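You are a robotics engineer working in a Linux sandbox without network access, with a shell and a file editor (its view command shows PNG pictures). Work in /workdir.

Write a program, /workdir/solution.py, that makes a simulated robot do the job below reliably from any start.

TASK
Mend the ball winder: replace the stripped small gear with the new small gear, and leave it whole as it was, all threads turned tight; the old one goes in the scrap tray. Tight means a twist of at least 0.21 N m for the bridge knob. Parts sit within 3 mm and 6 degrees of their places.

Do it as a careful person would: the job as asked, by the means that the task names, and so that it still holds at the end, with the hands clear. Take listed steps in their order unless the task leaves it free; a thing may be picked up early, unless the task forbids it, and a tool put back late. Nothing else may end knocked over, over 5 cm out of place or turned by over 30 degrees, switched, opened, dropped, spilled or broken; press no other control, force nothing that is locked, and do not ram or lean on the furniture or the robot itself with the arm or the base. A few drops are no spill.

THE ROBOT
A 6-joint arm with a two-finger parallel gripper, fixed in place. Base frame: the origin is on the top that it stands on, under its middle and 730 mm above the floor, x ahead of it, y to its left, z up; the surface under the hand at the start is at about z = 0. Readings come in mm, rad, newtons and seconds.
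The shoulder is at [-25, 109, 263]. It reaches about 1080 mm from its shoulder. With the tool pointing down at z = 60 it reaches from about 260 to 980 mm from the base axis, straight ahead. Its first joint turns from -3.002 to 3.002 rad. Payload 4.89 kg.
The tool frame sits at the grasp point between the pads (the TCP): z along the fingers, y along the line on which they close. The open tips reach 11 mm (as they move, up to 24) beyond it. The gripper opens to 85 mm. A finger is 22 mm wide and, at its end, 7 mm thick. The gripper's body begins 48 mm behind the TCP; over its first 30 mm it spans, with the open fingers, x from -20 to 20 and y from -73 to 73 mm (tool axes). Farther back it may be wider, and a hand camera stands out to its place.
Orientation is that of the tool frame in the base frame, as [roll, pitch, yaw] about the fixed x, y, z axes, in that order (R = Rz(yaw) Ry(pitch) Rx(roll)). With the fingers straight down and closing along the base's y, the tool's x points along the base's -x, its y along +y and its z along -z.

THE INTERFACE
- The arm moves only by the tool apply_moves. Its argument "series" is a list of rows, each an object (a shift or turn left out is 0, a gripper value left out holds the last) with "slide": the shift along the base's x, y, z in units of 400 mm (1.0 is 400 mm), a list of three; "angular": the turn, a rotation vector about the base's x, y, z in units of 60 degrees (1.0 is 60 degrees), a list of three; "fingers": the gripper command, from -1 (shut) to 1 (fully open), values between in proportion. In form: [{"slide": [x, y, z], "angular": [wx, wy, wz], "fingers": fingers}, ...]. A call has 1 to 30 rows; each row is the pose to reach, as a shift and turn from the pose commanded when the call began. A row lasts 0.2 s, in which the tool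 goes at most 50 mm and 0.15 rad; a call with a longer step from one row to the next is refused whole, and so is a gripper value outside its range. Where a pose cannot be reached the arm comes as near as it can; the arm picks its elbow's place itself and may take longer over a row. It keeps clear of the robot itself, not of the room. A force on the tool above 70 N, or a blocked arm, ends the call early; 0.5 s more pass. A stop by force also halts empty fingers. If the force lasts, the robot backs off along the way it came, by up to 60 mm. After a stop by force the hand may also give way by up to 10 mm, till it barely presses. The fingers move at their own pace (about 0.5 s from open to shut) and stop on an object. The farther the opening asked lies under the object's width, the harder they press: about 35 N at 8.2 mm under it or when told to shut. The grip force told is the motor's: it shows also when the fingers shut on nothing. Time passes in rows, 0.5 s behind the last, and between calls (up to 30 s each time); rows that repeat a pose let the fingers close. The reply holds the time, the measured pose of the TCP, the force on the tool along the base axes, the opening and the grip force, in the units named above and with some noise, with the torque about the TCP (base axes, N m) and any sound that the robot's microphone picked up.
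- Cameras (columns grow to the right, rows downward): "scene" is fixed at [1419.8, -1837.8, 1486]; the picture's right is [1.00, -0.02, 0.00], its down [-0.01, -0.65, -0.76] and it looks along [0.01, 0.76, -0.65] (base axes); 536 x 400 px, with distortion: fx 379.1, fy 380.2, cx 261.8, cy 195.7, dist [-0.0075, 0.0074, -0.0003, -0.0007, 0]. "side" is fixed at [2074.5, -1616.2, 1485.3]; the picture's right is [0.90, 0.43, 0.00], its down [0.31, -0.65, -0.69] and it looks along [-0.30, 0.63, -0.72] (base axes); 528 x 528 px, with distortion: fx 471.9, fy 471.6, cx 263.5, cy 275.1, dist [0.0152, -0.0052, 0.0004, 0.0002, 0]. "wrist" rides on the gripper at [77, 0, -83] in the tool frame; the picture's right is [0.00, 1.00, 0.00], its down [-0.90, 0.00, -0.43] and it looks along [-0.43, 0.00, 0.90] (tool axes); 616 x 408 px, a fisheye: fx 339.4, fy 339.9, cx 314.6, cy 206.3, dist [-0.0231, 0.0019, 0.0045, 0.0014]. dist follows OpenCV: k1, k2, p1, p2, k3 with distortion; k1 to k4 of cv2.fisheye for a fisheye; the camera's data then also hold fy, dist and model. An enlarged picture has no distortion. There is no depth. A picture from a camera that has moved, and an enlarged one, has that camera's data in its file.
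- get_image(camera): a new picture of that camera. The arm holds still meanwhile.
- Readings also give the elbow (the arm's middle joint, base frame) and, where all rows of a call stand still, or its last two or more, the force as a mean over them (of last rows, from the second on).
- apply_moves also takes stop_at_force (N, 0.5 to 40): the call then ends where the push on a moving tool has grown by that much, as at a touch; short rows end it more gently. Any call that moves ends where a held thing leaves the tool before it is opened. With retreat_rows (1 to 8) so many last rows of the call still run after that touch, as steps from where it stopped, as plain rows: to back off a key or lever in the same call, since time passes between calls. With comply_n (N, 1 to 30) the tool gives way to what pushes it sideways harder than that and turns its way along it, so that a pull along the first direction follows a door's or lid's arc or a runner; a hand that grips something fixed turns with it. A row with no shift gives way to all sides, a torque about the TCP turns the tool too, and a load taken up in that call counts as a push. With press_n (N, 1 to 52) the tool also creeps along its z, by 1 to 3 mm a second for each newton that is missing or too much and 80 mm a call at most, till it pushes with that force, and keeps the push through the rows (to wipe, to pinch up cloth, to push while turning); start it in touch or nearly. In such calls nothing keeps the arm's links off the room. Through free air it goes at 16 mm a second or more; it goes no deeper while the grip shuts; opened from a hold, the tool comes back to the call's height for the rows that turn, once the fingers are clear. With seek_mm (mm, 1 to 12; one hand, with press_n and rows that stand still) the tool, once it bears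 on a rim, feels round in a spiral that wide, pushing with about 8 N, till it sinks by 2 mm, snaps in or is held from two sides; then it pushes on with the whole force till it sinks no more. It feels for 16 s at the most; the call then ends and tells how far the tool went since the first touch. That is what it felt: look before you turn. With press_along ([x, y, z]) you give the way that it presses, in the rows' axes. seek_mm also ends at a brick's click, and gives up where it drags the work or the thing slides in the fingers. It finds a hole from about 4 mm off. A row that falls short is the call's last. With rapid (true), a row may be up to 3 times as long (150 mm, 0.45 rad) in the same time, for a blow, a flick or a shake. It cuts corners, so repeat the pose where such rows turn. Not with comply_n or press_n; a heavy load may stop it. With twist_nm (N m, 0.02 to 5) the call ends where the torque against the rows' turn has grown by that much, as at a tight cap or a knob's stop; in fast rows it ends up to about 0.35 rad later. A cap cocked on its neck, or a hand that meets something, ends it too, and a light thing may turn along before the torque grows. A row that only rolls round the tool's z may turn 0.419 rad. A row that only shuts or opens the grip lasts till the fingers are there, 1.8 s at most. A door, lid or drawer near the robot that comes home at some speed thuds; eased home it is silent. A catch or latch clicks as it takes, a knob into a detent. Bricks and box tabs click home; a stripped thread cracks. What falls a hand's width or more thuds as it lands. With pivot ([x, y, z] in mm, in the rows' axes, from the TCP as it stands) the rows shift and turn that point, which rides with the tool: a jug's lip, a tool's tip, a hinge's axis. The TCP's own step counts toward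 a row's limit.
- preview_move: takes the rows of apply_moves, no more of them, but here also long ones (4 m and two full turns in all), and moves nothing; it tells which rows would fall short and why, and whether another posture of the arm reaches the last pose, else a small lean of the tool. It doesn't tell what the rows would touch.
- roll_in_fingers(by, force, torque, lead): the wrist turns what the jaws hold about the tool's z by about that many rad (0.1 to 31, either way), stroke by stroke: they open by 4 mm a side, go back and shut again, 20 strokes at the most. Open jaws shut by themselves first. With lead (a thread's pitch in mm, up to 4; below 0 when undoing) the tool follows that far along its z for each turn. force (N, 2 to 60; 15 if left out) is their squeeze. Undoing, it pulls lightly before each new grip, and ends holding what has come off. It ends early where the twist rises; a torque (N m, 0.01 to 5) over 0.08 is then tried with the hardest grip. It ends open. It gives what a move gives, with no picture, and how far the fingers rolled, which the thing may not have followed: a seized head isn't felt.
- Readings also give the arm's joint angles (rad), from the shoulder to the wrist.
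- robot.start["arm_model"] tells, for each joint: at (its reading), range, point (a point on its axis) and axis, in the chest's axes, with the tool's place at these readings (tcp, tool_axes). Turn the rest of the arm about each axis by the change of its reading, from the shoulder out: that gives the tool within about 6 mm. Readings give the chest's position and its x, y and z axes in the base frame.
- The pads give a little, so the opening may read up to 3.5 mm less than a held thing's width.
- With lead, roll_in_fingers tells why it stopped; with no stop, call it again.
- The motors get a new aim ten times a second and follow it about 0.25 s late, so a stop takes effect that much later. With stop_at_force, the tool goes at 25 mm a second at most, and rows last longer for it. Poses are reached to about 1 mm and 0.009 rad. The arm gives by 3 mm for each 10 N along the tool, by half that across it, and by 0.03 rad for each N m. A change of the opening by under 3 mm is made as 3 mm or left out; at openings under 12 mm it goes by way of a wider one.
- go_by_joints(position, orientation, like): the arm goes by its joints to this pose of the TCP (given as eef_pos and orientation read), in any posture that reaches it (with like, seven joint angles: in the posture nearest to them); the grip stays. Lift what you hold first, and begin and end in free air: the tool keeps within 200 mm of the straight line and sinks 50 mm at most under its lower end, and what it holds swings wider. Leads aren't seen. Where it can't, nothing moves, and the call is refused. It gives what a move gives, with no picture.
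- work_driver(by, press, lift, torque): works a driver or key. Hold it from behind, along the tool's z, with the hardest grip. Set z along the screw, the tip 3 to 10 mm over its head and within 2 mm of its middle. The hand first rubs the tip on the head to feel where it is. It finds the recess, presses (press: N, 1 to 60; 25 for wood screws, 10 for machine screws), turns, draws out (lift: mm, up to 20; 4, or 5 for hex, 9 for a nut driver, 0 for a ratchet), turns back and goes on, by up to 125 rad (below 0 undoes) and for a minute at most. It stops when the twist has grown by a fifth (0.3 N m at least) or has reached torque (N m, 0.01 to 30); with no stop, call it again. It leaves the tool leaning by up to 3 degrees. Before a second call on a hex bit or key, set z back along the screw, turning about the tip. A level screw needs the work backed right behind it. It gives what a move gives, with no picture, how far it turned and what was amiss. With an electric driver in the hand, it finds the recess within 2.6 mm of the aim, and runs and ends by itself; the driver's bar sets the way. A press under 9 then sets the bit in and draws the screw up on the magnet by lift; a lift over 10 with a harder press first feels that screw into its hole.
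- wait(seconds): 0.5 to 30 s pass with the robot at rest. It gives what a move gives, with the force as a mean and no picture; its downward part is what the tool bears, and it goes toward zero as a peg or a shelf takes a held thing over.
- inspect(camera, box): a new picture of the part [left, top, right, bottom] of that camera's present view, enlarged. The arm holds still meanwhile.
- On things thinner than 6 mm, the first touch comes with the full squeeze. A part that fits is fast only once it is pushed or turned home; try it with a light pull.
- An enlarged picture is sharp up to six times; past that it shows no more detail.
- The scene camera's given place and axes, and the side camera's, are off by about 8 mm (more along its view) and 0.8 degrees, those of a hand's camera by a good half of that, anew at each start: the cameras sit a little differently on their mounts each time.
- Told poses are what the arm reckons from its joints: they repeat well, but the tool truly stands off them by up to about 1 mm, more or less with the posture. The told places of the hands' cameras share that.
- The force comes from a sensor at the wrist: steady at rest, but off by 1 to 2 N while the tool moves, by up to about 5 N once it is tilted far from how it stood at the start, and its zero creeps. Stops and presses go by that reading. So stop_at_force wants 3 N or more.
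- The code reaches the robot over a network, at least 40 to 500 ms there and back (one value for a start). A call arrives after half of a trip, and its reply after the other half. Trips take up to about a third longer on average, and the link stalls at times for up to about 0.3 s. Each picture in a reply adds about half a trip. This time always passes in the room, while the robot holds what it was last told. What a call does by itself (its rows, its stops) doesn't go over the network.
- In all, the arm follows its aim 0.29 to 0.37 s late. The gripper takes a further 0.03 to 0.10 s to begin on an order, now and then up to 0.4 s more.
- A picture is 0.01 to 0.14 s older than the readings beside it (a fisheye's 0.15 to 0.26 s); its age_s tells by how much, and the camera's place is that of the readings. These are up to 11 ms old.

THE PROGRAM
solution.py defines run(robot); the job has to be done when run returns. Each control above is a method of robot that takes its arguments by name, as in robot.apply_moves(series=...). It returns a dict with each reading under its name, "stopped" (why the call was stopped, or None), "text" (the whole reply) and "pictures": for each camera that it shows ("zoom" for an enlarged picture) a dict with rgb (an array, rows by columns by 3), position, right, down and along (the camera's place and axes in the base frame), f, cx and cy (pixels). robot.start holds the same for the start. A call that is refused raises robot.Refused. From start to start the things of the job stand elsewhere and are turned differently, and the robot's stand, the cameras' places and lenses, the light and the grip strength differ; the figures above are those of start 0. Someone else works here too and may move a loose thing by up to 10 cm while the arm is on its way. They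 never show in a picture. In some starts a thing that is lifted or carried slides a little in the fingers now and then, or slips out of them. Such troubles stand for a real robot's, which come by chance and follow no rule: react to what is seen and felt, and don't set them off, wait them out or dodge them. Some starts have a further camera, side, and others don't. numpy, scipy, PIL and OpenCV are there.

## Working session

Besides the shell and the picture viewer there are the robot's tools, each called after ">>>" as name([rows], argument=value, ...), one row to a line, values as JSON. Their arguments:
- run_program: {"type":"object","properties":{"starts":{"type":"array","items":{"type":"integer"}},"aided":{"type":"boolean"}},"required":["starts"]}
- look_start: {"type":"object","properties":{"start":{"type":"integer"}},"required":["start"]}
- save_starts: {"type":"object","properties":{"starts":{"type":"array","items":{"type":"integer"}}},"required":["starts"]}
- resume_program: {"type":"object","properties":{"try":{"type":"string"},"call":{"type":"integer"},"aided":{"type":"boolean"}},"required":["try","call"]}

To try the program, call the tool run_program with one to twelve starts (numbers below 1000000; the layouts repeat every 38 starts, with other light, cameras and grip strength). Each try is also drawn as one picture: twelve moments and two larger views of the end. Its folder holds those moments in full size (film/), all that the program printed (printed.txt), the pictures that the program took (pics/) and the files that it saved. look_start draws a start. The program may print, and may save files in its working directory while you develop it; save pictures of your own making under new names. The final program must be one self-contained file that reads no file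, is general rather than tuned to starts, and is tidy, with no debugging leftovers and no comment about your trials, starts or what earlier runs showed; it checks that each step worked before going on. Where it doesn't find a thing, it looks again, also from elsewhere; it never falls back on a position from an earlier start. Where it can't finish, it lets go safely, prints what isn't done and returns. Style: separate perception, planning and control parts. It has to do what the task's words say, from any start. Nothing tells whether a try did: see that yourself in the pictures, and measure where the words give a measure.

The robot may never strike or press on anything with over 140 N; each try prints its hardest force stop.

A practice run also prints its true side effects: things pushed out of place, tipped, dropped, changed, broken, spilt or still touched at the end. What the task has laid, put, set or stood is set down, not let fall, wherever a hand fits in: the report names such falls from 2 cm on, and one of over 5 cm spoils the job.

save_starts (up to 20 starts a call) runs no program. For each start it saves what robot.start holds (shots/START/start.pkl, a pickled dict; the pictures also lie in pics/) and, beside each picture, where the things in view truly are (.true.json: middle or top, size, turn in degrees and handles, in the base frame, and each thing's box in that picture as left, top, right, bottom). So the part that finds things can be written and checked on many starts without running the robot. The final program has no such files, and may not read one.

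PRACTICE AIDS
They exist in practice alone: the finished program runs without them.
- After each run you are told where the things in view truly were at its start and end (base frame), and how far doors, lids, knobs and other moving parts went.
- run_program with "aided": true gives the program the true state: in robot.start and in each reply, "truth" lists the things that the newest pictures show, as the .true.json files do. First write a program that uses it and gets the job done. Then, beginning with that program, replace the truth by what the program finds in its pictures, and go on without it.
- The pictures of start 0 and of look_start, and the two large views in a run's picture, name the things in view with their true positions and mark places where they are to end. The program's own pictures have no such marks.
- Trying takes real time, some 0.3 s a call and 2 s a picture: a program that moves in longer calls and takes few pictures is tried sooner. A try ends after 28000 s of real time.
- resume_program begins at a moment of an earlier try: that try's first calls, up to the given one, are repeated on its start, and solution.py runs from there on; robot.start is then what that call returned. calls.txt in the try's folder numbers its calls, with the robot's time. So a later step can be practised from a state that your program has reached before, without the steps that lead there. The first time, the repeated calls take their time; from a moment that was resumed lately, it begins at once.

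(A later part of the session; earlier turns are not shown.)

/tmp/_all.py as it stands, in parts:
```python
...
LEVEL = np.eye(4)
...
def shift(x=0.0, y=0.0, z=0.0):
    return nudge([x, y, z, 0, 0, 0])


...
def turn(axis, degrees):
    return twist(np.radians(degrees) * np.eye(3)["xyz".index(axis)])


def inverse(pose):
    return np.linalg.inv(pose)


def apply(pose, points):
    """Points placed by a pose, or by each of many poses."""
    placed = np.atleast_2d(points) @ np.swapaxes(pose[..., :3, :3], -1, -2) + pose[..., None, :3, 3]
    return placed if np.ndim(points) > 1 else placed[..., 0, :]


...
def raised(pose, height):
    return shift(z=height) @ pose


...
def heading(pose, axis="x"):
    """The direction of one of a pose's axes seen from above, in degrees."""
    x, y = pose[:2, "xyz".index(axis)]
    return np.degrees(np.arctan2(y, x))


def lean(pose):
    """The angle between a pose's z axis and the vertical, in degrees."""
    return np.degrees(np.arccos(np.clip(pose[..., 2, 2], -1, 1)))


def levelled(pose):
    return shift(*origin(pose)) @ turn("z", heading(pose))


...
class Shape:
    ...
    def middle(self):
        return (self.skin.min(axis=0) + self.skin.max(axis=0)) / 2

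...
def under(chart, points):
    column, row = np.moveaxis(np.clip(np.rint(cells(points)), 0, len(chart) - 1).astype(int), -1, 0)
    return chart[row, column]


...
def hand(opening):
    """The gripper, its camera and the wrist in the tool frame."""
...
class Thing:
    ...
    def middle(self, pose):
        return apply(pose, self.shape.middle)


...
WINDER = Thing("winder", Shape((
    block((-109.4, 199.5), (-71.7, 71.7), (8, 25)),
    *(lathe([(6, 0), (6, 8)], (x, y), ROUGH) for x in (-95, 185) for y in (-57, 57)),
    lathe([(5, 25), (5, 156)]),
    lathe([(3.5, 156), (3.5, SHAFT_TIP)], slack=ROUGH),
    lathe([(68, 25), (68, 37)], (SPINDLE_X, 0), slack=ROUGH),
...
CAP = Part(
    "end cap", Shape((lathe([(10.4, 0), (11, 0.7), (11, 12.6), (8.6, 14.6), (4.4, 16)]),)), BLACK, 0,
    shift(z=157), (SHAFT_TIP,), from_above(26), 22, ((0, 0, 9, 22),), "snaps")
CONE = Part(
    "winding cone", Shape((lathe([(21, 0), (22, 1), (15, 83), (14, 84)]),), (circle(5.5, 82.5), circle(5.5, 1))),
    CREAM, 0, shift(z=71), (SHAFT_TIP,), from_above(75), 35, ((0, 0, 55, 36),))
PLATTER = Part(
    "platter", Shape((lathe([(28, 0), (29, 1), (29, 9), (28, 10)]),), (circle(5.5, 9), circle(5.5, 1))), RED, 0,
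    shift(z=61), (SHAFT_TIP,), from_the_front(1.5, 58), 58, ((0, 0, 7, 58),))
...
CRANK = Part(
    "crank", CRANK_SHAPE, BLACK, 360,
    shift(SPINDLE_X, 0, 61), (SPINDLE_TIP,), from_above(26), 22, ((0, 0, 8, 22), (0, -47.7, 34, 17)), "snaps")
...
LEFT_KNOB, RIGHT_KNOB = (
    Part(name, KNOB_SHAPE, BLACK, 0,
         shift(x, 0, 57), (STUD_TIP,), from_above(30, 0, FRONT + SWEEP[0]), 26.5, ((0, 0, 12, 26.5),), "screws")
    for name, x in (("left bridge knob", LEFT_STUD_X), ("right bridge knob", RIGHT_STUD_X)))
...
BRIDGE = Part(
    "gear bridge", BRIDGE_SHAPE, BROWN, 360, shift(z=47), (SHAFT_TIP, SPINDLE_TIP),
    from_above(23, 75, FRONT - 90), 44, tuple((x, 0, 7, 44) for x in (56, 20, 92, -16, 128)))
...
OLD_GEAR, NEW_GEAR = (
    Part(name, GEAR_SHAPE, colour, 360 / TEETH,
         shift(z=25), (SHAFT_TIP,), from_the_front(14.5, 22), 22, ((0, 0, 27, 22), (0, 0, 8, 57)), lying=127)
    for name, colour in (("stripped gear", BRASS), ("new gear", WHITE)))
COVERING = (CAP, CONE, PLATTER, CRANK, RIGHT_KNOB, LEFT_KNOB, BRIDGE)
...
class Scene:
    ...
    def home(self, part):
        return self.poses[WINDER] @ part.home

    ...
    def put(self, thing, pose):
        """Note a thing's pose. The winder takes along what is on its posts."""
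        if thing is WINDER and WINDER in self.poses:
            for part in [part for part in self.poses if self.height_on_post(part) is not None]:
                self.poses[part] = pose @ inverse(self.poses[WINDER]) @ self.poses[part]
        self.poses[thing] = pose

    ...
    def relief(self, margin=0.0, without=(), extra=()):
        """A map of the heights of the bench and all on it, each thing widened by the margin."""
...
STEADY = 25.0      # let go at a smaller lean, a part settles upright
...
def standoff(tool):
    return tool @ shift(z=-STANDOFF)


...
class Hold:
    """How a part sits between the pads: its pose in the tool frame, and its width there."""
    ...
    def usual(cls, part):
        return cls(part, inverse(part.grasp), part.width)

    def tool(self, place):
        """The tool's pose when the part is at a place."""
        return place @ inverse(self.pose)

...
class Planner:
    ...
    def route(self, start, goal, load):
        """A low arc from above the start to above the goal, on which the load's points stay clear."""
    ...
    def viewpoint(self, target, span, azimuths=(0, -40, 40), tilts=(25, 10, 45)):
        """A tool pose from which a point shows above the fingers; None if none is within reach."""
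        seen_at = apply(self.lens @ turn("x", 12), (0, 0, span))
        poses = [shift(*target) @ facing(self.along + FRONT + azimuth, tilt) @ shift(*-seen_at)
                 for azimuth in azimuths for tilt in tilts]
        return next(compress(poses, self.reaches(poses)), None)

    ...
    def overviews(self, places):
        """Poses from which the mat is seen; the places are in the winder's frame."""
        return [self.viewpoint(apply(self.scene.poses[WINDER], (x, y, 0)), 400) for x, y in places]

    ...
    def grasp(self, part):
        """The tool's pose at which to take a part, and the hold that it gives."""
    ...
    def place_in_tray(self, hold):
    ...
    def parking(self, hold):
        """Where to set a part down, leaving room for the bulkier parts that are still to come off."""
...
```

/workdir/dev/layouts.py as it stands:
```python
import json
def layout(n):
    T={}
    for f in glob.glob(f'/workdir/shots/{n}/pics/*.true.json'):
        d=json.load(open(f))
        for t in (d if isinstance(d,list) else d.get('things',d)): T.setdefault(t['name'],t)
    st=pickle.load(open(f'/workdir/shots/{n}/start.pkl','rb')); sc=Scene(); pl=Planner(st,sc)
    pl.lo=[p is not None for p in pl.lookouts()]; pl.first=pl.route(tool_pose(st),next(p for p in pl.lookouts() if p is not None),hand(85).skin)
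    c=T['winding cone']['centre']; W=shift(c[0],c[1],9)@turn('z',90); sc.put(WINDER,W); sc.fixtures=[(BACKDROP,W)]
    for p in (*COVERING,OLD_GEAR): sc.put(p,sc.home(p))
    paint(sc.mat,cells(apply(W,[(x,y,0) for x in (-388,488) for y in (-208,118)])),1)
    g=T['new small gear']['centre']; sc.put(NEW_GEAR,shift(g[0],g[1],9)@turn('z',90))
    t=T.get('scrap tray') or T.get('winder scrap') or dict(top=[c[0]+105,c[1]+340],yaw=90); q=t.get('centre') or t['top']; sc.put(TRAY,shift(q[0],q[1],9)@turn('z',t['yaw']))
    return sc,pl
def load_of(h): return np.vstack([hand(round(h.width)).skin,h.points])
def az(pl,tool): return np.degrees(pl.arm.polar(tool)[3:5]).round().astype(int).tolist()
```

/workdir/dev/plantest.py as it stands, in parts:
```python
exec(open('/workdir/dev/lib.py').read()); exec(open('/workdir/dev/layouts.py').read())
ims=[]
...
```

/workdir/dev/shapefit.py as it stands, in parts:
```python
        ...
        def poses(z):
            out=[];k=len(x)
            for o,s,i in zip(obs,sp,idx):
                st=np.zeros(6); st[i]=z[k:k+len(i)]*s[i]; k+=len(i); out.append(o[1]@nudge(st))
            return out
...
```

```bash
cd /workdir; cat > dev/droptest.py <<'E'
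exec(open('/workdir/dev/lib.py').read()); exec(open('/workdir/dev/layouts.py').read())
rng=np.random.default_rng(int(sys.argv[1]))
RESTS={CAP:[turn('x',87),turn('x',180),LEVEL],CONE:[turn('x',95)],PLATTER:[LEVEL],CRANK:[turn('y',87),turn('y',-87),turn('x',140),LEVEL],
       RIGHT_KNOB:[turn('x',40),turn('x',90),turn('x',180),LEVEL],BRIDGE:[LEVEL],NEW_GEAR:[turn('x',90),turn('x',127),turn('x',180),LEVEL]}
stats={}
for n in rng.permutation(38)[:int(sys.argv[2])]:
    sc,pl=layout(n); W=sc.poses[WINDER]
    for p in (*COVERING,OLD_GEAR,NEW_GEAR):
        h=Hold.usual(p); keep=sc.poses.pop(p)
        spot=keep if p is NEW_GEAR else pl.place_in_tray(h) if p is OLD_GEAR else pl.parking(h)
        for k,rest in enumerate(RESTS.get(p,[])):
            for _ in range(200):
                # somewhere near the line from its home to its spot
                a,b=p.middle(sc.home(p)),p.middle(spot); xy=(a+rng.uniform(0,1)*(b-a))[:2]+rng.normal(size=2)*50
                pose=shift(*xy,0)@turn('z',rng.uniform(0,360) if p is not BRIDGE else 90+rng.normal()*15)@rest@shift(*-p.shape.middle)
                pts=apply(pose,p.shape.skin); g=under(sc.relief(),pts)
                if np.ptp(g)<0.1 and g.max()>5 and g.max()<60 and g.max()!=13: break
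            else: continue
            pose=raised(pose,g.max()-pts[:,2].min()); first=pose; t0=time.time(); story=[]
            try:
                for step in range(4):
                    sc.put(p,pose); tool,h=pl.grasp(p)
                    view=pl.viewpoint(p.middle(pose),250); view=view if view is not None else pl.overviews([(45,0)])[0]
                    pl.route(view,standoff(tool),hand(h.opening).skin); del sc.poses[p]
                    if h.is_usual: story.append('usual'); break
                    place=pl.parking(h); pl.route(raised(tool,15),h.tool(raised(place,18)),load_of(h))
                    story.append((az(pl,tool),az(pl,h.tool(place)),round(lean(place))))
                    pose=raised(levelled(place),9-place[2,3]) if lean(place)<STEADY else place
            except Trouble as e: story.append(str(e))
            sc.poses.pop(p,None)
            ok=story[-1]=='usual'; stats.setdefault((p.name,round(lean(first))),[]).append(len(story) if ok else 0)
            if not ok or len(story)>3 or sys.argv[3:]: print(n,p.name,round(lean(first)),apply(inverse(W),p.middle(first)).round(),'az',round(heading(first,'z')),'%.0fs'%(time.time()-t0),story,flush=True)
        sc.put(p,levelled(spot))
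for k,v in stats.items(): print(k,v)
E
export OMP_NUM_THREADS=1 OPENBLAS_NUM_THREADS=1; (python3 dev/droptest.py 1 2 v > /tmp/d1 2>&1 & python3 dev/droptest.py 2 10 > /tmp/d2 2>&1; wait); head -40 /tmp/d1 | cut -c1-200; cat /tmp/d2 | cut -c1-250
```

```text
26 end cap 87 [  61. -165.   11.] az -170 5s [([10, -10], [0, 62], 15), ([0, 10], [0, 10], 0), 'usual']
26 end cap 180 [ 172. -103.    8.] az 100 6s [([-20, -20], [0, 63], 97), ([0, 10], [0, 17], 90), ([0, 10], [0, 10], 90), ([0, 0], [0, 69], 21)]
26 end cap 0 [114. -95.   8.] az 0 0s ['usual']
26 winding cone 95 [271.  21.  19.] az 33 5s [([33, 30], [-135, -47], 18), ([15, 20], [0, 20], 0), 'usual']
26 platter 0 [-175.   14.    5.] az 0 0s ['usual']
26 crank 87 [311.  63.  12.] az -58 0s ['the hand has no room to take it']
26 crank 87 [  84. -123.   12.] az -39 4s [([141, -30], [50, 56], 1), ([50, 20], [130, 20], 0), ([40, 0], [0, 0], 0), 'usual']
26 crank 140 [255. -35.  38.] az 21 2s [([21, 20], [0, -30], 90), ([-15, 50], [89, -35], 16), 'usual']
26 crank 0 [237. -37.  25.] az 0 1s [([86, 10], [180, 10], 0), 'usual']
26 right bridge knob 40 [243. -16.  12.] az 19 2s [([-11, 50], [26, 14], 19), 'usual']
26 right bridge knob 90 [313.  29.  14.] az -176 0s ['the hand has no room to take it']
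26 right bridge knob 180 [235. -60.   9.] az 82 3s [([-53, -10], [-6, 68], 102), ([-6, -30], [25, 64], 8), 'usual']
26 right bridge knob 0 [269.  86.   9.] az 0 0s ['usual']
26 gear bridge 0 [   9. -102.    5.] az 0 1s ['the hand has no room to take it']
26 new gear 90 [-163.   -1.   28.] az -23 1s [([-23, 60], [-15, -30], 0), 'usual']
26 new gear 127 [-214.   15.   19.] az -107 4s [([73, 10], [0, 10], 127), ([0, 0], [0, 0], 127), ([0, 0], [0, 0], 127), ([0, 0], [0, 0], 127)]
26 new gear 180 [-292.  -81.   18.] az -146 4s [([4, 30], [-38, -23], 127), ([-38, 60], [-68, -49], 18), 'usual']
26 new gear 0 [-338.  -73.   18.] az 0 0s ['usual']
9 end cap 87 [-10.  46.  36.] az 5 0s ['the hand has no room to take it']
9 end cap 180 [-114. -101.    8.] az 157 8s [([7, -20], [0, 63], 97), ([0, 30], [0, 36], 91), ([0, -20], [0, 64], 7), ([0, 30], [0, 30], 0)]
9 end cap 0 [-13.  41.  33.] az 0 1s ['the hand has no room to take it']
9 winding cone 95 [240.  27.  19.] az 159 3s [([-21, 0], [0, 5], 90), ([0, 0], [0, 70], 20), 'usual']
9 platter 0 [-212.  -38.    5.] az 0 0s ['usual']
9 crank 87 [351.  73.  12.] az -121 1s [([59, 0], [-90, 70], 17), 'usual']
9 crank 87 [235. -62.  12.] az -53 1s [([127, -30], [90, 57], 0), 'usual']
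9 crank 140 [351. -32.  38.] az -102 3s [([78, 0], [115, 50], 90), ([94, -30], [-92, 55], 22), 'usual']
9 crank 0 [285. -32.  25.] az 0 3s [([-8, 0], [-90, 0], 0), ([0, 0], [0, 0], 0), 'usual']
9 right bridge knob 40 [320.  54.  12.] az 78 2s [([78, 10], [115, -30], 0), 'usual']
9 right bridge knob 90 [241.  41.  14.] az 36 5s [([66, -10], [30, -10], 90), ([0, -10], [0, -10], 90), ([180, 0], [24, 70], 20), 'usual']
9 right bridge knob 180 [334.  53.   9.] az 95 8s [([-55, -10], [-6, 68], 102), ([-6, 0], [0, 12], 90), ([0, -20], [25, 63], 7), ([0, 30], [-15, 30], 0)]
9 right bridge knob 0 [422.   5.   9.] az 0 0s ['usual']
9 gear bridge 0 [ 102. -150.    5.] az 0 0s ['usual']
9 new gear 90 [-134. -170.   28.] az -161 1s ['usual']
9 new gear 127 [-128. -180.   19.] az -55 1s [([-55, 60], [-65, -49], 18), 'usual']
9 new gear 180 [-124. -168.   18.] az -81 5s [([-6, 0], [-4, 53], 127), ([-4, 20], [-4, 20], 127), ([-4, 10], [-4, 10], 127), ([-4, 0], [-4, 0], 127)]
9 new gear 0 [-133. -147.   18.] az 0 0s ['usual']
('end cap', 87) [3, 0]
('end cap', 180) [0, 0]
('end cap', 0) [1, 0]
('winding cone', 95) [3, 3]
33 end cap 180 [ 72. -43.  45.] az -140 1s ['the hand has no room to take it']
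33 new gear 180 [ -25. -126.   18.] az -114 5s [([6, 0], [3, 53], 127), ([3, 0], [3, 0], 127), ([3, 0], [3, 0], 127), ([3, 0], [3, 0], 127)]
20 end cap 87 [ 129. -127.   11.] az -70 7s [([110, -30], [0, 55], 2), ([0, 30], [0, 30], 0), ([-15, 10], [0, 10], 0), 'usual']
20 end cap 180 [-19.  49.  33.] az -149 1s ['the hand has no room to take it']
20 winding cone 95 [254.   8.  19.] az -145 6s [([35, 20], [0, 25], 90), ([0, 0], [0, 70], 20), ([0, 30], [0, 30], 0), 'usual']
20 crank 87 [296.  63.  12.] az -70 0s ['the hand has no room to take it']
20 crank 87 [342.  52.  12.] az -121 0s ['the hand has no room to take it']
20 right bridge knob 40 [332.  15.  12.] az 179 1s ['the hand has no room to take it']
20 right bridge knob 180 [231. -51.   9.] az 149 6s [([89, -10], [-6, 68], 102), ([-6, 20], [0, 32], 90), ([0, 20], [-65, 20], 90), ([-65, 0], [24, 70], 20)]
20 new gear 180 [-215.  -40.   18.] az -100 7s [([-40, -10], [-3, 43], 127), ([-3, 10], [-3, 10], 127), ([-3, 0], [-3, 0], 127), ([-3, 0], [-3, 0], 127)]
22 end cap 180 [-170.  -96.    8.] az -142 8s [([-7, -20], [0, 63], 97), ([0, 30], [0, 36], 91), ([0, -10], [0, 69], 12), ([0, 20], [0, 20], 0)]
22 crank 87 [224. -22.  12.] az -146 0s ['the hand has no room to take it']
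22 crank 87 [279.  66.  12.] az 14 0s ['the hand has no room to take it']
22 right bridge knob 90 [338.  46.  14.] az 16 0s ['the hand has no room to take it']
22 right bridge knob 180 [271. -26.   9.] az -85 7s [([170, -10], [-6, 68], 102), ([-6, 30], [0, 42], 90), ([0, -20], [25, 63], 7), ([0, 30], [-15, 30], 0)]
22 new gear 90 [-57. -39.  52.] az -158 4s [([22, 10], [-40, -27], 127), ([-40, 0], [0, 0], 127), ([0, 0], [0, 0], 127), ([0, 0], [0, 0], 127)]
22 new gear 127 [-151. -155.   19.] az 164 4s [([-16, 0], [0, 0], 127), ([0, 0], [0, 0], 127), ([0, 0], [0, 0], 127), ([0, 0], [0, 0], 127)]
22 new gear 180 [-194.  -64.   18.] az 171 5s [([6, 0], [-1, 53], 127), ([-1, 20], [-1, 20], 127), ([-1, 10], [-1, 10], 127), ([-1, 0], [-1, 0], 127)]
7 crank 87 [320.   8.  12.] az -88 4s [([-88, -10], [90, -7], 90), ([-90, -20], [-90, 63], 7), ([0, 20], [0, 20], 0), 'usual']
7 crank 140 [397.   2.  38.] az 24 4s [([24, 20], [0, -30], 90), ([170, -30], [-46, 54], 12), ([45, 30], [-90, 30], 0), 'usual']
7 right bridge knob 40 [221. -36.  12.] az 131 1s ['the hand has no room to take it']
7 right bridge knob 90 [250. -61.  14.] az 114 5s [([-66, 10], [0, 10], 90), ([0, -20], [25, 63], 7), ([0, 30], [10, 30], 0), 'usual']
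7 right bridge knob 180 [237. -37.   9.] az 92 1s ['the hand has no room to take it']
7 new gear 180 [-225. -176.   18.] az -37 5s [([-7, 0], [-2, 53], 127), ([-2, 10], [-2, 10], 127), ([-2, 0], [-2, 0], 127), ([-2, 0], [-2, 0], 127)]
34 crank 87 [341.  67.  12.] az -131 0s ['the hand has no room to take it']
34 crank 140 [224.  31.  38.] az -47 4s [([-47, 20], [15, -30], 90), ([-2, -10], [-17, -10], 90), ([175, -20], [89, 63], 8), 'usual']
34 right bridge knob 180 [294.  74.   9.] az 175 5s [([-5, 0], [-9, 70], 110), ([-9, 30], [-15, 50], 90), ([-15, -20], [25, 63], 7), 'usual']
34 new gear 180 [-152.    5.   18.] az 61 5s [([-74, 0], [-2, 53], 127), ([-2, 0], [-2, 0], 127), ([-2, 0], [-2, 0], 127), ([-2, 0], [-2, 0], 127)]
12 end cap 180 [-12. -44.  33.] az 32 1s ['the hand has no room to take it']
12 winding cone 95 [373. -82.  19.] az 107 9s [([-73, 0], [0, 5], 90), ([0, -30], [0, 58], 2), ([15, 30], [0, 30], 0), ([0, 20], [0, 20], 0)]
12 crank 140 [367. -40.  38.] az -150 4s [([30, 0], [115, 50], 90), ([-81, 50], [-1, -35], 17), ([0, -20], [0, -20], 0), 'usual']
12 right bridge knob 180 [229. -58.   9.] az -112 1s ['the hand has no room to take it']
12 new gear 127 [-201. -102.   19.] az 108 4s [([-72, 0], [0, 0], 127), ([0, 0], [0, 0], 127), ([0, 0], [0, 0], 127), ([0, 0], [0, 0], 127)]
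12 new gear 180 [-46. -44.  43.] az -41 5s [([4, 0], [-2, 53], 127), ([-2, 0], [-2, 0], 127), ([-2, 0], [-2, 0], 127), ([-2, 0], [-2, 0], 127)]
28 end cap 87 [ 4. 92. 11.] az 89 0s ['the hand has no room to take it']
28 end cap 180 [-101.  -86.    8.] az 35 5s [([-10, 0], [0, 69], 111), ([0, 0], [0, 21], 90), ([0, -30], [0, 57], 3), 'usual']
28 crank 140 [348.  50.  38.] az -22 5s [([-22, 20], [0, -30], 90), ([18, -10], [18, -10], 90), ([-26, 0], [-26, 0], 90), ([-26, 0], [-26, 0], 90)]
28 right bridge knob 40 [269. -84.  12.] az -68 1s ['the hand has no room to take it']
28 right bridge knob 90 [244. -32.  14.] az -154 6s [([26, 30], [0, 30], 90), ([0, 10], [0, 10], 90), ([0, 0], [24, 70], 20), ([0, 10], [-15, 10], 0)]
28 right bridge knob 180 [389.  89.   9.] az 105 6s [([-60, -10], [-6, 68], 102), ([-6, 10], [0, 22], 90), ([0, 10], [0, 10], 90), ([0, 0], [24, 70], 20)]
28 new gear 180 [-161.  -53.   18.] az -86 5s [([4, 0], [-5, 53], 127), ([-5, 0], [-20, 0], 127), ([-20, 0], [-20, 0], 127), ([-20, 0], [-20, 0], 127)]
6 end cap 87 [-125.  -22.   11.] az 161 0s ['the hand has no room to take it']
6 crank 140 [351.  80.  38.] az -76 6s [([104, 0], [115, 50], 90), ([-37, 30], [28, 30], 90), ([14, 50], [-89, -35], 15), ([0, 20], [90, 20], 0)]
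6 crank 0 [314.  67.  25.] az 0 4s [([-48, 10], [155, 10], 0), ([-25, 0], [-90, 0], 0), ([0, 0], [0, 0], 0), 'usual']
6 right bridge knob 180 [ 63. -87.   9.] az 157 1s ['the hand has no room to take it']
6 new gear 180 [-283. -108.   18.] az -172 5s [([-7, 0], [1, 53], 127), ([1, 0], [1, 0], 127), ([1, 0], [1, 0], 127), ([1, 0], [1, 0], 127)]
3 end cap 180 [ 160. -122.    8.] az 10 7s [([-20, -20], [0, 63], 97), ([0, 30], [0, 36], 91), ([0, 20], [0, 21], 90), ([0, 10], [0, 10], 90)]
3 crank 87 [246.  21.  12.] az 131 0s ['the hand has no room to take it']
3 crank 140 [324. -21.  38.] az 94 2s [([-86, 0], [115, 50], 90), 'the hand has no room to take it']
3 right bridge knob 180 [311.  31.   9.] az 6 6s [([-69, -10], [-6, 68], 102), ([-6, 20], [0, 32], 90), ([0, 20], [-65, 20], 90), ([-65, 0], [24, 70], 20)]
32 end cap 87 [ 17. -45.  36.] az -64 0s ['the hand has no room to take it']
32 end cap 180 [240. -31.   8.] az -6 8s [([-36, -20], [0, 63], 97), ([0, 10], [0, 17], 90), ([0, 10], [0, 10], 90), ([0, 0], [0, 69], 21)]
32 end cap 0 [-66.  38.  33.] az 0 1s ['the hand has no room to take it']
32 winding cone 95 [343.  58.  19.] az -22 9s [([158, -30], [0, 61], 4), ([0, 20], [0, 20], 0), ([15, 10], [0, 10], 0), 'usual']
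32 crank 87 [353.   6.  12.] az -160 0s ['the hand has no room to take it']
32 crank 87 [366.  73.  12.] az -73 0s ['the hand has no room to take it']
32 crank 140 [394.  40.  38.] az -132 2s [([48, 0], [140, 50], 90), 'the hand has no room to take it']
32 right bridge knob 180 [ -23. -142.    9.] az 161 7s [([-4, -10], [-6, 68], 102), ([-6, -30], [25, 64], 8), ([15, 10], [25, 10], 0), 'usual']
32 new gear 180 [-123. -138.   18.] az -16 6s [([-1, 0], [-1, 53], 127), ([-1, 20], [-1, 20], 127), ([-1, 10], [-136, 10], 127), ([44, 60], [-89, -49], 18)]
('end cap', 87) [2, 4, 2, 2, 2, 3, 0, 0, 2, 0]
('end cap', 180) [0, 0, 0, 3, 3, 0, 4, 3, 0, 0]
('end cap', 0) [2, 1, 1, 1, 1, 1, 1, 1, 1, 0]
('winding cone', 95) [2, 4, 2, 2, 2, 0, 2, 3, 3, 4]
('platter', 0) [1, 1, 1, 1, 1, 1, 1, 1, 1, 1]
('crank', 87) [2, 2, 0, 0, 0, 0, 4, 3, 3, 0, 3, 3, 3, 3, 3, 3, 3, 0, 0, 0]
('crank', 140) [3, 3, 3, 4, 4, 4, 0, 0, 0, 0]
('crank', 0) [1, 1, 1, 3, 1, 1, 2, 4, 2, 3]
('right bridge knob', 40) [2, 0, 2, 0, 2, 2, 0, 2, 2, 2]
('right bridge knob', 90) [2, 2, 0, 4, 3, 2, 0, 2, 3, 3]
('right bridge knob', 180) [3, 0, 0, 0, 4, 0, 0, 0, 0, 4]
('right bridge knob', 0) [1, 1, 1, 1, 1, 1, 1, 1, 2, 1]
('gear bridge', 0) [1, 1, 1, 1, 1, 1, 2, 1, 1, 1]
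('new gear', 90) [1, 1, 0, 1, 2, 2, 1, 2, 2, 3]
('new gear', 127) [2, 2, 0, 2, 2, 0, 2, 2, 2, 2]
('new gear', 180) [0, 0, 0, 0, 0, 0, 0, 0, 3, 0]
('new gear', 0) [1, 1, 1, 1, 1, 1, 1, 1, 1, 1]
```

```bash
cd /workdir && ls && wc -l src/* && cat dev/build.sh && cat src/a_geometry.py src/b_shapes.py
```

```text
dev
pics
runs
shots
solution.py
src
src_v24
start0
  278 src/a_geometry.py
  164 src/b_shapes.py
  213 src/c_perception.py
   65 src/d_scene.py
  218 src/d_z_search.py
  309 src/e_planning.py
  126 src/f_control.py
  411 src/g_job.py
   73 src/z_debug.py
 1857 total
#!/bin/bash
cd /workdir
if [ "$1" = final ]; then cat src/[a-y]_*.py > solution.py; else cat src/[a-z]_*.py > solution.py; fi
python3 -m pyflakes solution.py 2>/dev/null; python3 -c "import runpy; runpy.run_path('solution.py')"; wc -l solution.py
"""Mend the ball winder: swap its stripped small gear for the new one.

The file has five parts: geometry, the shapes of the things, perception, planning and control.
Lengths are in mm and forces in N. A pose is a 4 x 4 matrix in the robot's base frame.
"""
from contextlib import suppress
from dataclasses import dataclass, replace
from functools import cached_property, lru_cache, partial
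from itertools import compress, product

import cv2
import numpy as np
from scipy.spatial import ConvexHull
from scipy.spatial.transform import Rotation

# ======================================================================================
# Geometry
# ======================================================================================

UP = np.array([0.0, 0.0, 1.0])
LEVEL = np.eye(4)
DOWN = np.diag([-1.0, 1.0, -1.0, 1.0])
EXACT, ROUGH = 0.15, 2.0   # how well a solid is known; the outline of a rough one is not fitted
UPRIGHT = 6.0   # a thing that leans by fewer degrees counts as upright
RANDOM = np.random.default_rng(0)


def unit(vectors):
    return vectors / (np.linalg.norm(vectors, axis=-1, keepdims=True) + 1e-12)


def all_round(count):
    """Directions spread evenly over the sphere."""
    rise, around = np.linspace(-1, 1, 2 * count + 1)[1::2], np.pi * (3 - np.sqrt(5)) * np.arange(count)
    return np.c_[np.sqrt(1 - rise ** 2) * np.cos(around), np.sqrt(1 - rise ** 2) * np.sin(around), rise]


DIRECTIONS = all_round(200)


def nudge(steps):
    """The pose of a shift and a rotation vector, given as six numbers; or many such poses."""
    rows = np.array(steps, float).reshape(-1, 6)
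    poses = np.tile(LEVEL, (len(rows), 1, 1))
    poses[:, :3, :3], poses[:, :3, 3] = Rotation.from_rotvec(rows[:, 3:]).as_matrix(), rows[:, :3]
    return poses.reshape(*np.shape(steps)[:-1], 4, 4)


def shift(x=0.0, y=0.0, z=0.0):
    return nudge([x, y, z, 0, 0, 0])


def twist(rotvec):
    return nudge([0, 0, 0, *rotvec])


def turn(axis, degrees):
    return twist(np.radians(degrees) * np.eye(3)["xyz".index(axis)])


def inverse(pose):
    return np.linalg.inv(pose)


def apply(pose, points):
    """Points placed by a pose, or by each of many poses."""
    placed = np.atleast_2d(points) @ np.swapaxes(pose[..., :3, :3], -1, -2) + pose[..., None, :3, 3]
    return placed if np.ndim(points) > 1 else placed[..., 0, :]


def origin(pose):
    return pose[..., :3, 3].copy()


def raised(pose, height):
    return shift(z=height) @ pose


def facing(azimuth, tilt=0.0):
    """A turn of the tool: straight down, then tilted so that the wrist lies toward the azimuth."""
    return turn("z", azimuth) @ turn("y", tilt) @ DOWN


def heading(pose, axis="x"):
    """The direction of one of a pose's axes seen from above, in degrees."""
    x, y = pose[:2, "xyz".index(axis)]
    return np.degrees(np.arctan2(y, x))


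def lean(pose):
    """The angle between a pose's z axis and the vertical, in degrees."""
    return np.degrees(np.arccos(np.clip(pose[..., 2, 2], -1, 1)))


def levelled(pose):
    return shift(*origin(pose)) @ turn("z", heading(pose))


def wrapped(degrees, period=360.0):
    return (degrees + period / 2) % period - period / 2


def between(start, end):
    """The shift and the rotation vector, in base axes, that lead from one pose to another."""
    return origin(end) - origin(start), Rotation.from_matrix(end[:3, :3] @ start[:3, :3].T).as_rotvec()


def moved(pose, slide, rotvec=(0, 0, 0)):
    """A pose shifted, and turned about its own origin, in base axes."""
    return shift(*(origin(pose) + slide)) @ twist(rotvec) @ shift(*-origin(pose)) @ pose


def blend(start, end, share):
    slide, rotvec = between(start, end)
    return moved(start, share * slide, share * rotvec)


def distance(first, second):
    return np.linalg.norm(origin(first) - origin(second))


def angle(first, second):
    return np.degrees(np.linalg.norm(between(first, second)[1]))


def alike(first, second, mm, degrees):
    return distance(first, second) < mm and angle(first, second) < degrees


def circle(radius, z, at=(0, 0), count=48):
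    around = np.linspace(0, 2 * np.pi, count, endpoint=False)
    return np.c_[at[0] + radius * np.cos(around), at[1] + radius * np.sin(around), np.full(count, float(z))]


class Piece:
    """A convex solid. The real surface lies within `slack` of it; a colour overrides that of the whole thing."""

    def __init__(self, points, slack=EXACT, colour=None):
        self.hull = ConvexHull(points)
        self.points = self.hull.points[self.hull.vertices]
        self.planes = np.unique(self.hull.equations.round(3), axis=0)
        self.slack, self.colour = slack, colour

    def depth(self, points):
        """How deep the points lie in the solid; below 0 outside."""
        return -(points @ self.planes[:, :3].T + self.planes[:, 3]).max(axis=-1)

    def hides(self, points, eye, grown):
        """Which of the sight lines from the points to the eye pass through the solid."""
        start = points @ self.planes[:, :3].T + self.planes[:, 3] - grown
        slope = (eye - points) @ self.planes[:, :3].T + 1e-9
        crossing = -start / slope
        enters = np.where(slope < 0, crossing, 0).max(axis=1, initial=0)
        leaves = np.where(slope > 0, crossing, 1).min(axis=1, initial=1)
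        return enters < leaves

    def outline(self, eye):
        """The segments that bound the solid as the eye sees it."""
        front = self.hull.equations @ np.r_[eye, 1] > 0
        face, corner = np.nonzero(front[:, None] & ~front[self.hull.neighbors])
        return self.hull.points[self.hull.simplices[face[:, None], (corner[:, None] + [1, 2]) % 3]]

    def patches(self, size):
        """The surface cut into patches: their middles, and their outward normals times their areas."""
        corners, count = self.hull.points[self.hull.simplices], 20000
        areas = np.linalg.norm(np.cross(corners[:, 1] - corners[:, 0], corners[:, 2] - corners[:, 0]), axis=1)
        faces = RANDOM.choice(len(areas), count, p=areas / areas.sum())
        points = (RANDOM.dirichlet([1, 1, 1], count)[..., None] * corners[faces]).sum(axis=1)
        normals = self.hull.equations[faces, :3]
        kinds = (points + 0.6 * size * normals) // size
        _, patch, members = np.unique(kinds, axis=0, return_inverse=True, return_counts=True)
        sums = np.transpose([np.bincount(patch.ravel(), column) for column in np.c_[points, normals].T])
        return sums[:, :3] / members[:, None], sums[:, 3:] * self.hull.area / count

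    @cached_property
    def skin(self):
        """Points all over the surface."""
        low, high = self.points.min(axis=0), self.points.max(axis=0)
        axes = [np.linspace(a, b, int((b - a) / 6) + 2) for a, b in zip(low, high)]
        grid = np.stack(np.meshgrid(*axes), axis=-1).reshape(-1, 3)
        depth = self.depth(grid)
        return np.vstack([self.points, grid[(depth > -0.5) & (depth < 6)]])


def lathe(profile, at=(0, 0), slack=EXACT, colour=None):
    """An upright solid of revolution from (radius, height) pairs."""
    count = 48 if slack < ROUGH else 16
    return Piece(np.vstack([circle(radius, z, at, count) for radius, z in profile]), slack, colour)


def block(xs, ys, zs, bevel=0.0, slack=EXACT):
    corners = np.array([(x, y, z) for x in xs for y in ys for z in zs], float)
    inward = bevel * np.sign(corners.mean(axis=0) - corners)
    return Piece(np.vstack([corners + inward * (1 - axis) for axis in np.eye(3)]), slack)


@dataclass(frozen=True, eq=False)
class Shape:
    """Convex pieces, and marks: closed lines on their surface that show as edges."""
    pieces: tuple
    marks: tuple = ()

    @cached_property
    def skin(self):
        return np.vstack([piece.skin for piece in self.pieces])

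    @cached_property
    def middle(self):
        return (self.skin.min(axis=0) + self.skin.max(axis=0)) / 2

    def reversed(self, axis):
        """Half a turn about an axis through its middle."""
        return shift(*self.middle) @ turn(axis, 180) @ shift(*-self.middle)

    @cached_property
    def size(self):
        """About how wide it looks."""
        return np.sqrt(sum(piece.hull.area for piece in self.pieces) / 4)

    @cached_property
    def hull(self):
        """Points that span it."""
        points = np.vstack([piece.points for piece in self.pieces])
        return points[ConvexHull(points).vertices]

    @cached_property
    def patches(self):
        """The outside in patches: their middles, their normals times their areas, and their pieces' numbers."""
        patches = [piece.patches(min(self.size / 5.5, 14)) for piece in self.pieces]
        middles, normals = (np.vstack(column) for column in zip(*patches))
        numbers = np.repeat(range(len(patches)), [len(patch[0]) for patch in patches])
        bare = np.all([(piece.depth(middles + 0.3 * unit(normals)) < 0) | (numbers == number)
                       for number, piece in enumerate(self.pieces)], axis=0)
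        return middles[bare], normals[bare], numbers[bare]

    @cached_property
    def halo(self):
        """A point a little outside each patch."""
        middles, normals, _ = self.patches
        return middles + min(0.15 * self.size, 10) * unit(normals)

    @cached_property
    def exposure(self):
        """From each of the DIRECTIONS: how large each patch looks, and which halo points lie round the silhouette."""
        middles, normals, _ = self.patches

        def hidden(points, eye):
            return np.any([piece.hides(points, eye, 0) for piece in self.pieces], axis=0)

        areas = [np.maximum(normals @ way, 0) * ~hidden(middles + unit(normals), 1e4 * way) for way in DIRECTIONS]
        round_it = [~hidden(self.halo - 1e3 * way, 1e4 * way) for way in DIRECTIONS]
        return np.float32(areas), np.float32(round_it * np.linalg.norm(normals, axis=1))


# Maps of the bench are square arrays over this level grid.
CELL, GRID_REACH = 2.0, 1000.0
GRID = np.stack(np.meshgrid(*[np.arange(-GRID_REACH, GRID_REACH, CELL)] * 2), axis=-1)


def cells(points):
    """The column and row, not rounded, under each point."""
    return (points[..., :2] + GRID_REACH) / CELL


def under(chart, points):
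    column, row = np.moveaxis(np.clip(np.rint(cells(points)), 0, len(chart) - 1).astype(int), -1, 0)
    return chart[row, column]


def paint(chart, places, value, margin=0.0):
    """Fill the convex hull of some (column, row) places, grown by a margin in mm."""
    hull = cv2.convexHull(np.int32(np.rint(places * 16)))
    cv2.fillConvexPoly(chart, hull, float(value), shift=4)
    if margin:
        cv2.polylines(chart, [hull], True, float(value), round(2 * margin / CELL), shift=4)




# ======================================================================================
# The things. Each stands on its own z = 0, round ones about their z axis.
# The winder's x runs from the tall shaft to the wooden gear, its y away from the front.
# ======================================================================================

MAT_TOP = 9.0
TRAY_FLOOR = 4.0
TEETH = 22
THREAD_PITCH = 1.25
SPINDLE_X, LEFT_STUD_X, RIGHT_STUD_X = 95.0, -68.0, 180.0
SHAFT_TIP, SPINDLE_TIP, STUD_TIP = 167.0, 72.0, 69.0
FRONT = -90.0
SWEEP = (25.0, 155.0)   # the azimuths, from the front, between which a hand on a knob clears the tall shaft
LEAD = THREAD_PITCH * np.ptp(SWEEP) / 360   # a knob's travel in one such sweep


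def fingertip(opening):
    """How far the fingertips stand beyond the TCP."""
    return np.sqrt(57.5 ** 2 - (opening / 2 - 5.7) ** 2) - 33


@lru_cache(maxsize=None)
def hand(opening):
    """The gripper, its camera and the wrist in the tool frame."""
    tip, gap = fingertip(opening), opening / 2
    knuckle = 62 + 0.13 * opening
    pieces = [
        block((-20, 20), (-38, 38), (-103, -48), slack=ROUGH),
        lathe([(38, -103), (38, -150), (48, -190), (48, -290)], slack=ROUGH),
        block((-53, -31), (-15, 15), (-121, -84), slack=ROUGH),
        Piece([(x, y, z) for x, z in ((75, -116), (97, -105), (86, -84), (65, -94), (35, -125), (35, -100))
               for y in (-14, 14)], slack=ROUGH),
    ]
    for side in (-1, 1):
        finger = [(gap, tip), (gap + 7, tip), (gap + 14, tip - 18), (gap + 16, tip - 45), (gap, tip - 45)]
        links = [(gap + 2, tip - 42), (gap + 23, tip - 42), (knuckle, -66), (knuckle, -80), (10, -80), (10, -55)]
        pieces.append(Piece([(x, side * y, z) for y, z in finger for x in (-11.5, 11.5)], slack=ROUGH))
        pieces.append(Piece([(x, side * y, z) for y, z in links for x in (-18, 18)], slack=ROUGH))
    return Shape(tuple(pieces))


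def cog(z):
    """The line round the small gear's teeth."""
    flanks = [(24.56, -5.56), (28.94, -2.22), (28.94, 2.22), (24.56, 5.56)]
    return np.array([apply(turn("z", offset + 360 * tooth / TEETH), (radius, 0, z))
                     for tooth in range(TEETH) for radius, offset in flanks])


def rounded_square(half, radius, z):
    corners = apply(turn("z", 7.5), circle(radius, z, count=24))
    return corners + (half - radius) * np.sign(corners) * [1, 1, 0]


def from_above(height, x=0.0, azimuth=FRONT):
    return shift(x, 0, height) @ facing(azimuth)


def from_the_front(height, width):
    """A slanting grasp that keeps the hand beside the tall shaft; the fingertips' lower edge is at the height."""
    return shift(0, 1, height) @ facing(FRONT, 55) @ shift(11, 0, -fingertip(width))


@dataclass(frozen=True, eq=False)
class Thing:
    name: str
    shape: Shape
    colour: tuple   # bounds on warmth, pinkness and brightness; see View.colours
    period: float   # the turn in degrees after which it looks the same; 0 if it is round

    @property
    def colours(self):
        return [piece.colour or self.colour for piece in self.shape.pieces]

    def middle(self, pose):
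        return apply(pose, self.shape.middle)


@dataclass(frozen=True, eq=False)
class Part(Thing):
    home: np.ndarray    # its pose in the winder
    tips: tuple         # the heights in the winder of the tips of the posts that it goes on
    grasp: np.ndarray   # the tool's usual pose in the part's frame
    width: float        # between the pads at that grasp
    handles: tuple      # x, y, z and width of the places where it can be pinched when it lies otherwise
    joint: str = "slides"   # or "snaps", or "screws"
    lying: float = 90.0     # its lean when it lies on its side


GREEN = ((-0.15, 0.13), (-0.15, 0.08), (-1.2, 0.5))
BLACK = ((-0.1, 0.4), (0.14, 0.4), (-2.5, 0.15))
WHITE = ((-0.15, 0.3), (0.14, 0.32), (0.1, 1.5))
GREY = ((-0.15, 0.17), (0.14, 0.32), (-1.2, 1.5))
CREAM = ((0.14, 0.58), (0.04, 0.17), (-0.2, 1.5))
BEECH = ((0.22, 1.0), (-0.08, 0.15), (-0.7, 1.5))
BRASS = ((0.6, 2.5), (-1.0, -0.05), (-1.4, 1.2))
BROWN = ((0.25, 1.0), (0.22, 0.42), (-1.0, 0.4))
RED = ((0.4, 2.0), (0.45, 1.5), (-1.2, 0.6))
WARM = ((0.2, 2.5), (-1.0, 1.5), (-2.5, 1.5))

WINDER = Thing("winder", Shape((
    block((-109.4, 199.5), (-71.7, 71.7), (8, 25)),
    *(lathe([(6, 0), (6, 8)], (x, y), ROUGH) for x in (-95, 185) for y in (-57, 57)),
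    lathe([(5, 25), (5, 156)]),
    lathe([(3.5, 156), (3.5, SHAFT_TIP)], slack=ROUGH),
    lathe([(68, 25), (68, 37)], (SPINDLE_X, 0), slack=ROUGH),
    lathe([(11, 37), (11, 60)], (SPINDLE_X, 0), slack=ROUGH),
    lathe([(6.4, 61), (6.4, SPINDLE_TIP - 1)], (SPINDLE_X, 0)),
    lathe([(8, 25), (8, 47), (4, STUD_TIP)], (LEFT_STUD_X, 0), slack=ROUGH),
    lathe([(8, 25), (8, 47), (4, STUD_TIP)], (RIGHT_STUD_X, 0), slack=ROUGH),
    lathe([(3, 25), (3, 105)], (-97.5, 58), slack=ROUGH),
    lathe([(12, 105), (12, 128)], (-97.5, 58), slack=ROUGH),
)), WARM, 360)
TRAY_WALL = [(x, y, z) for half, z in ((50, 0), (54.5, 27.5)) for x in (half - 2, half) for y in (2 - half, half - 2)]
TRAY = Thing("scrap tray", Shape(
    (block((-49, 49), (-49, 49), (0, TRAY_FLOOR), slack=ROUGH),
     *(Piece(apply(turn("z", side), TRAY_WALL), ROUGH) for side in (0, 90, 180, 270))),
    (rounded_square(54.3, 6.5, 28),)), GREY, 90)

CAP = Part(
    "end cap", Shape((lathe([(10.4, 0), (11, 0.7), (11, 12.6), (8.6, 14.6), (4.4, 16)]),)), BLACK, 0,
    shift(z=157), (SHAFT_TIP,), from_above(26), 22, ((0, 0, 9, 22),), "snaps")
CONE = Part(
    "winding cone", Shape((lathe([(21, 0), (22, 1), (15, 83), (14, 84)]),), (circle(5.5, 82.5), circle(5.5, 1))),
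    CREAM, 0, shift(z=71), (SHAFT_TIP,), from_above(75), 35, ((0, 0, 55, 36),))
PLATTER = Part(
    "platter", Shape((lathe([(28, 0), (29, 1), (29, 9), (28, 10)]),), (circle(5.5, 9), circle(5.5, 1))), RED, 0,
    shift(z=61), (SHAFT_TIP,), from_the_front(1.5, 58), 58, ((0, 0, 7, 58),))
CRANK_SHAPE = Shape((
    lathe([(10, 0), (11, 1), (11, 11.7), (10, 12.7)]),
    block((-6.6, 6.6), (-53.7, -8), (3, 11.5)),
    lathe([(6.5, 12), (8.5, 35), (8, 45), (4.7, 49.5)], (0, -47.7), colour=BEECH),
), (circle(6.9, 11.3),))
CRANK = Part(
    "crank", CRANK_SHAPE, BLACK, 360,
    shift(SPINDLE_X, 0, 61), (SPINDLE_TIP,), from_above(26), 22, ((0, 0, 8, 22), (0, -47.7, 34, 17)), "snaps")
KNOB_SHAPE = Shape((
    lathe([(13, 5), (14.1, 7), (14.1, 16.6), (13, 18)], slack=0.4),
    lathe([(7.5, 0), (7.5, 5), (6.6, 18.05)], colour=BRASS),
), (circle(13, 18), circle(6.67, 18)))
LEFT_KNOB, RIGHT_KNOB = (
    Part(name, KNOB_SHAPE, BLACK, 0,
         shift(x, 0, 57), (STUD_TIP,), from_above(30, 0, FRONT + SWEEP[0]), 26.5, ((0, 0, 12, 26.5),), "screws")
    for name, x in (("left bridge knob", LEFT_STUD_X), ("right bridge knob", RIGHT_STUD_X)))
BRIDGE_SHAPE = Shape((block((-84.3, 196.3), (-22, 22), (0, 10), bevel=0.7),), (
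    *(circle(11.6, 10, (x, 0)) for x in (0, SPINDLE_X)),
    *(circle(4.3, 10, (x, 0)) for x in (LEFT_STUD_X, RIGHT_STUD_X))))
BRIDGE = Part(
    "gear bridge", BRIDGE_SHAPE, BROWN, 360, shift(z=47), (SHAFT_TIP, SPINDLE_TIP),
    from_above(23, 75, FRONT - 90), 44, tuple((x, 0, 7, 44) for x in (56, 20, 92, -16, 128)))
GEAR_SHAPE = Shape((
    lathe([(27.5, 0.5), (27.5, 11.5)], slack=ROUGH),
    lathe([(11, 11.5), (11, 35), (10, 36)]),
), (cog(12), cog(0), circle(5.17, 35), circle(5.17, 0)))
OLD_GEAR, NEW_GEAR = (
    Part(name, GEAR_SHAPE, colour, 360 / TEETH,
         shift(z=25), (SHAFT_TIP,), from_the_front(14.5, 22), 22, ((0, 0, 27, 22), (0, 0, 8, 57)), lying=127)
    for name, colour in (("stripped gear", BRASS), ("new gear", WHITE)))

COVERING = (CAP, CONE, PLATTER, CRANK, RIGHT_KNOB, LEFT_KNOB, BRIDGE)
# The leaflet's stand behind the mat, as steps in the winder's frame.
BACKDROP = Shape(tuple(block((-190, 290), (near, 380), (0, top), slack=ROUGH)
                       for near, top in ((140, 110), (180, 170), (220, 225), (260, 280), (300, 340))))
```

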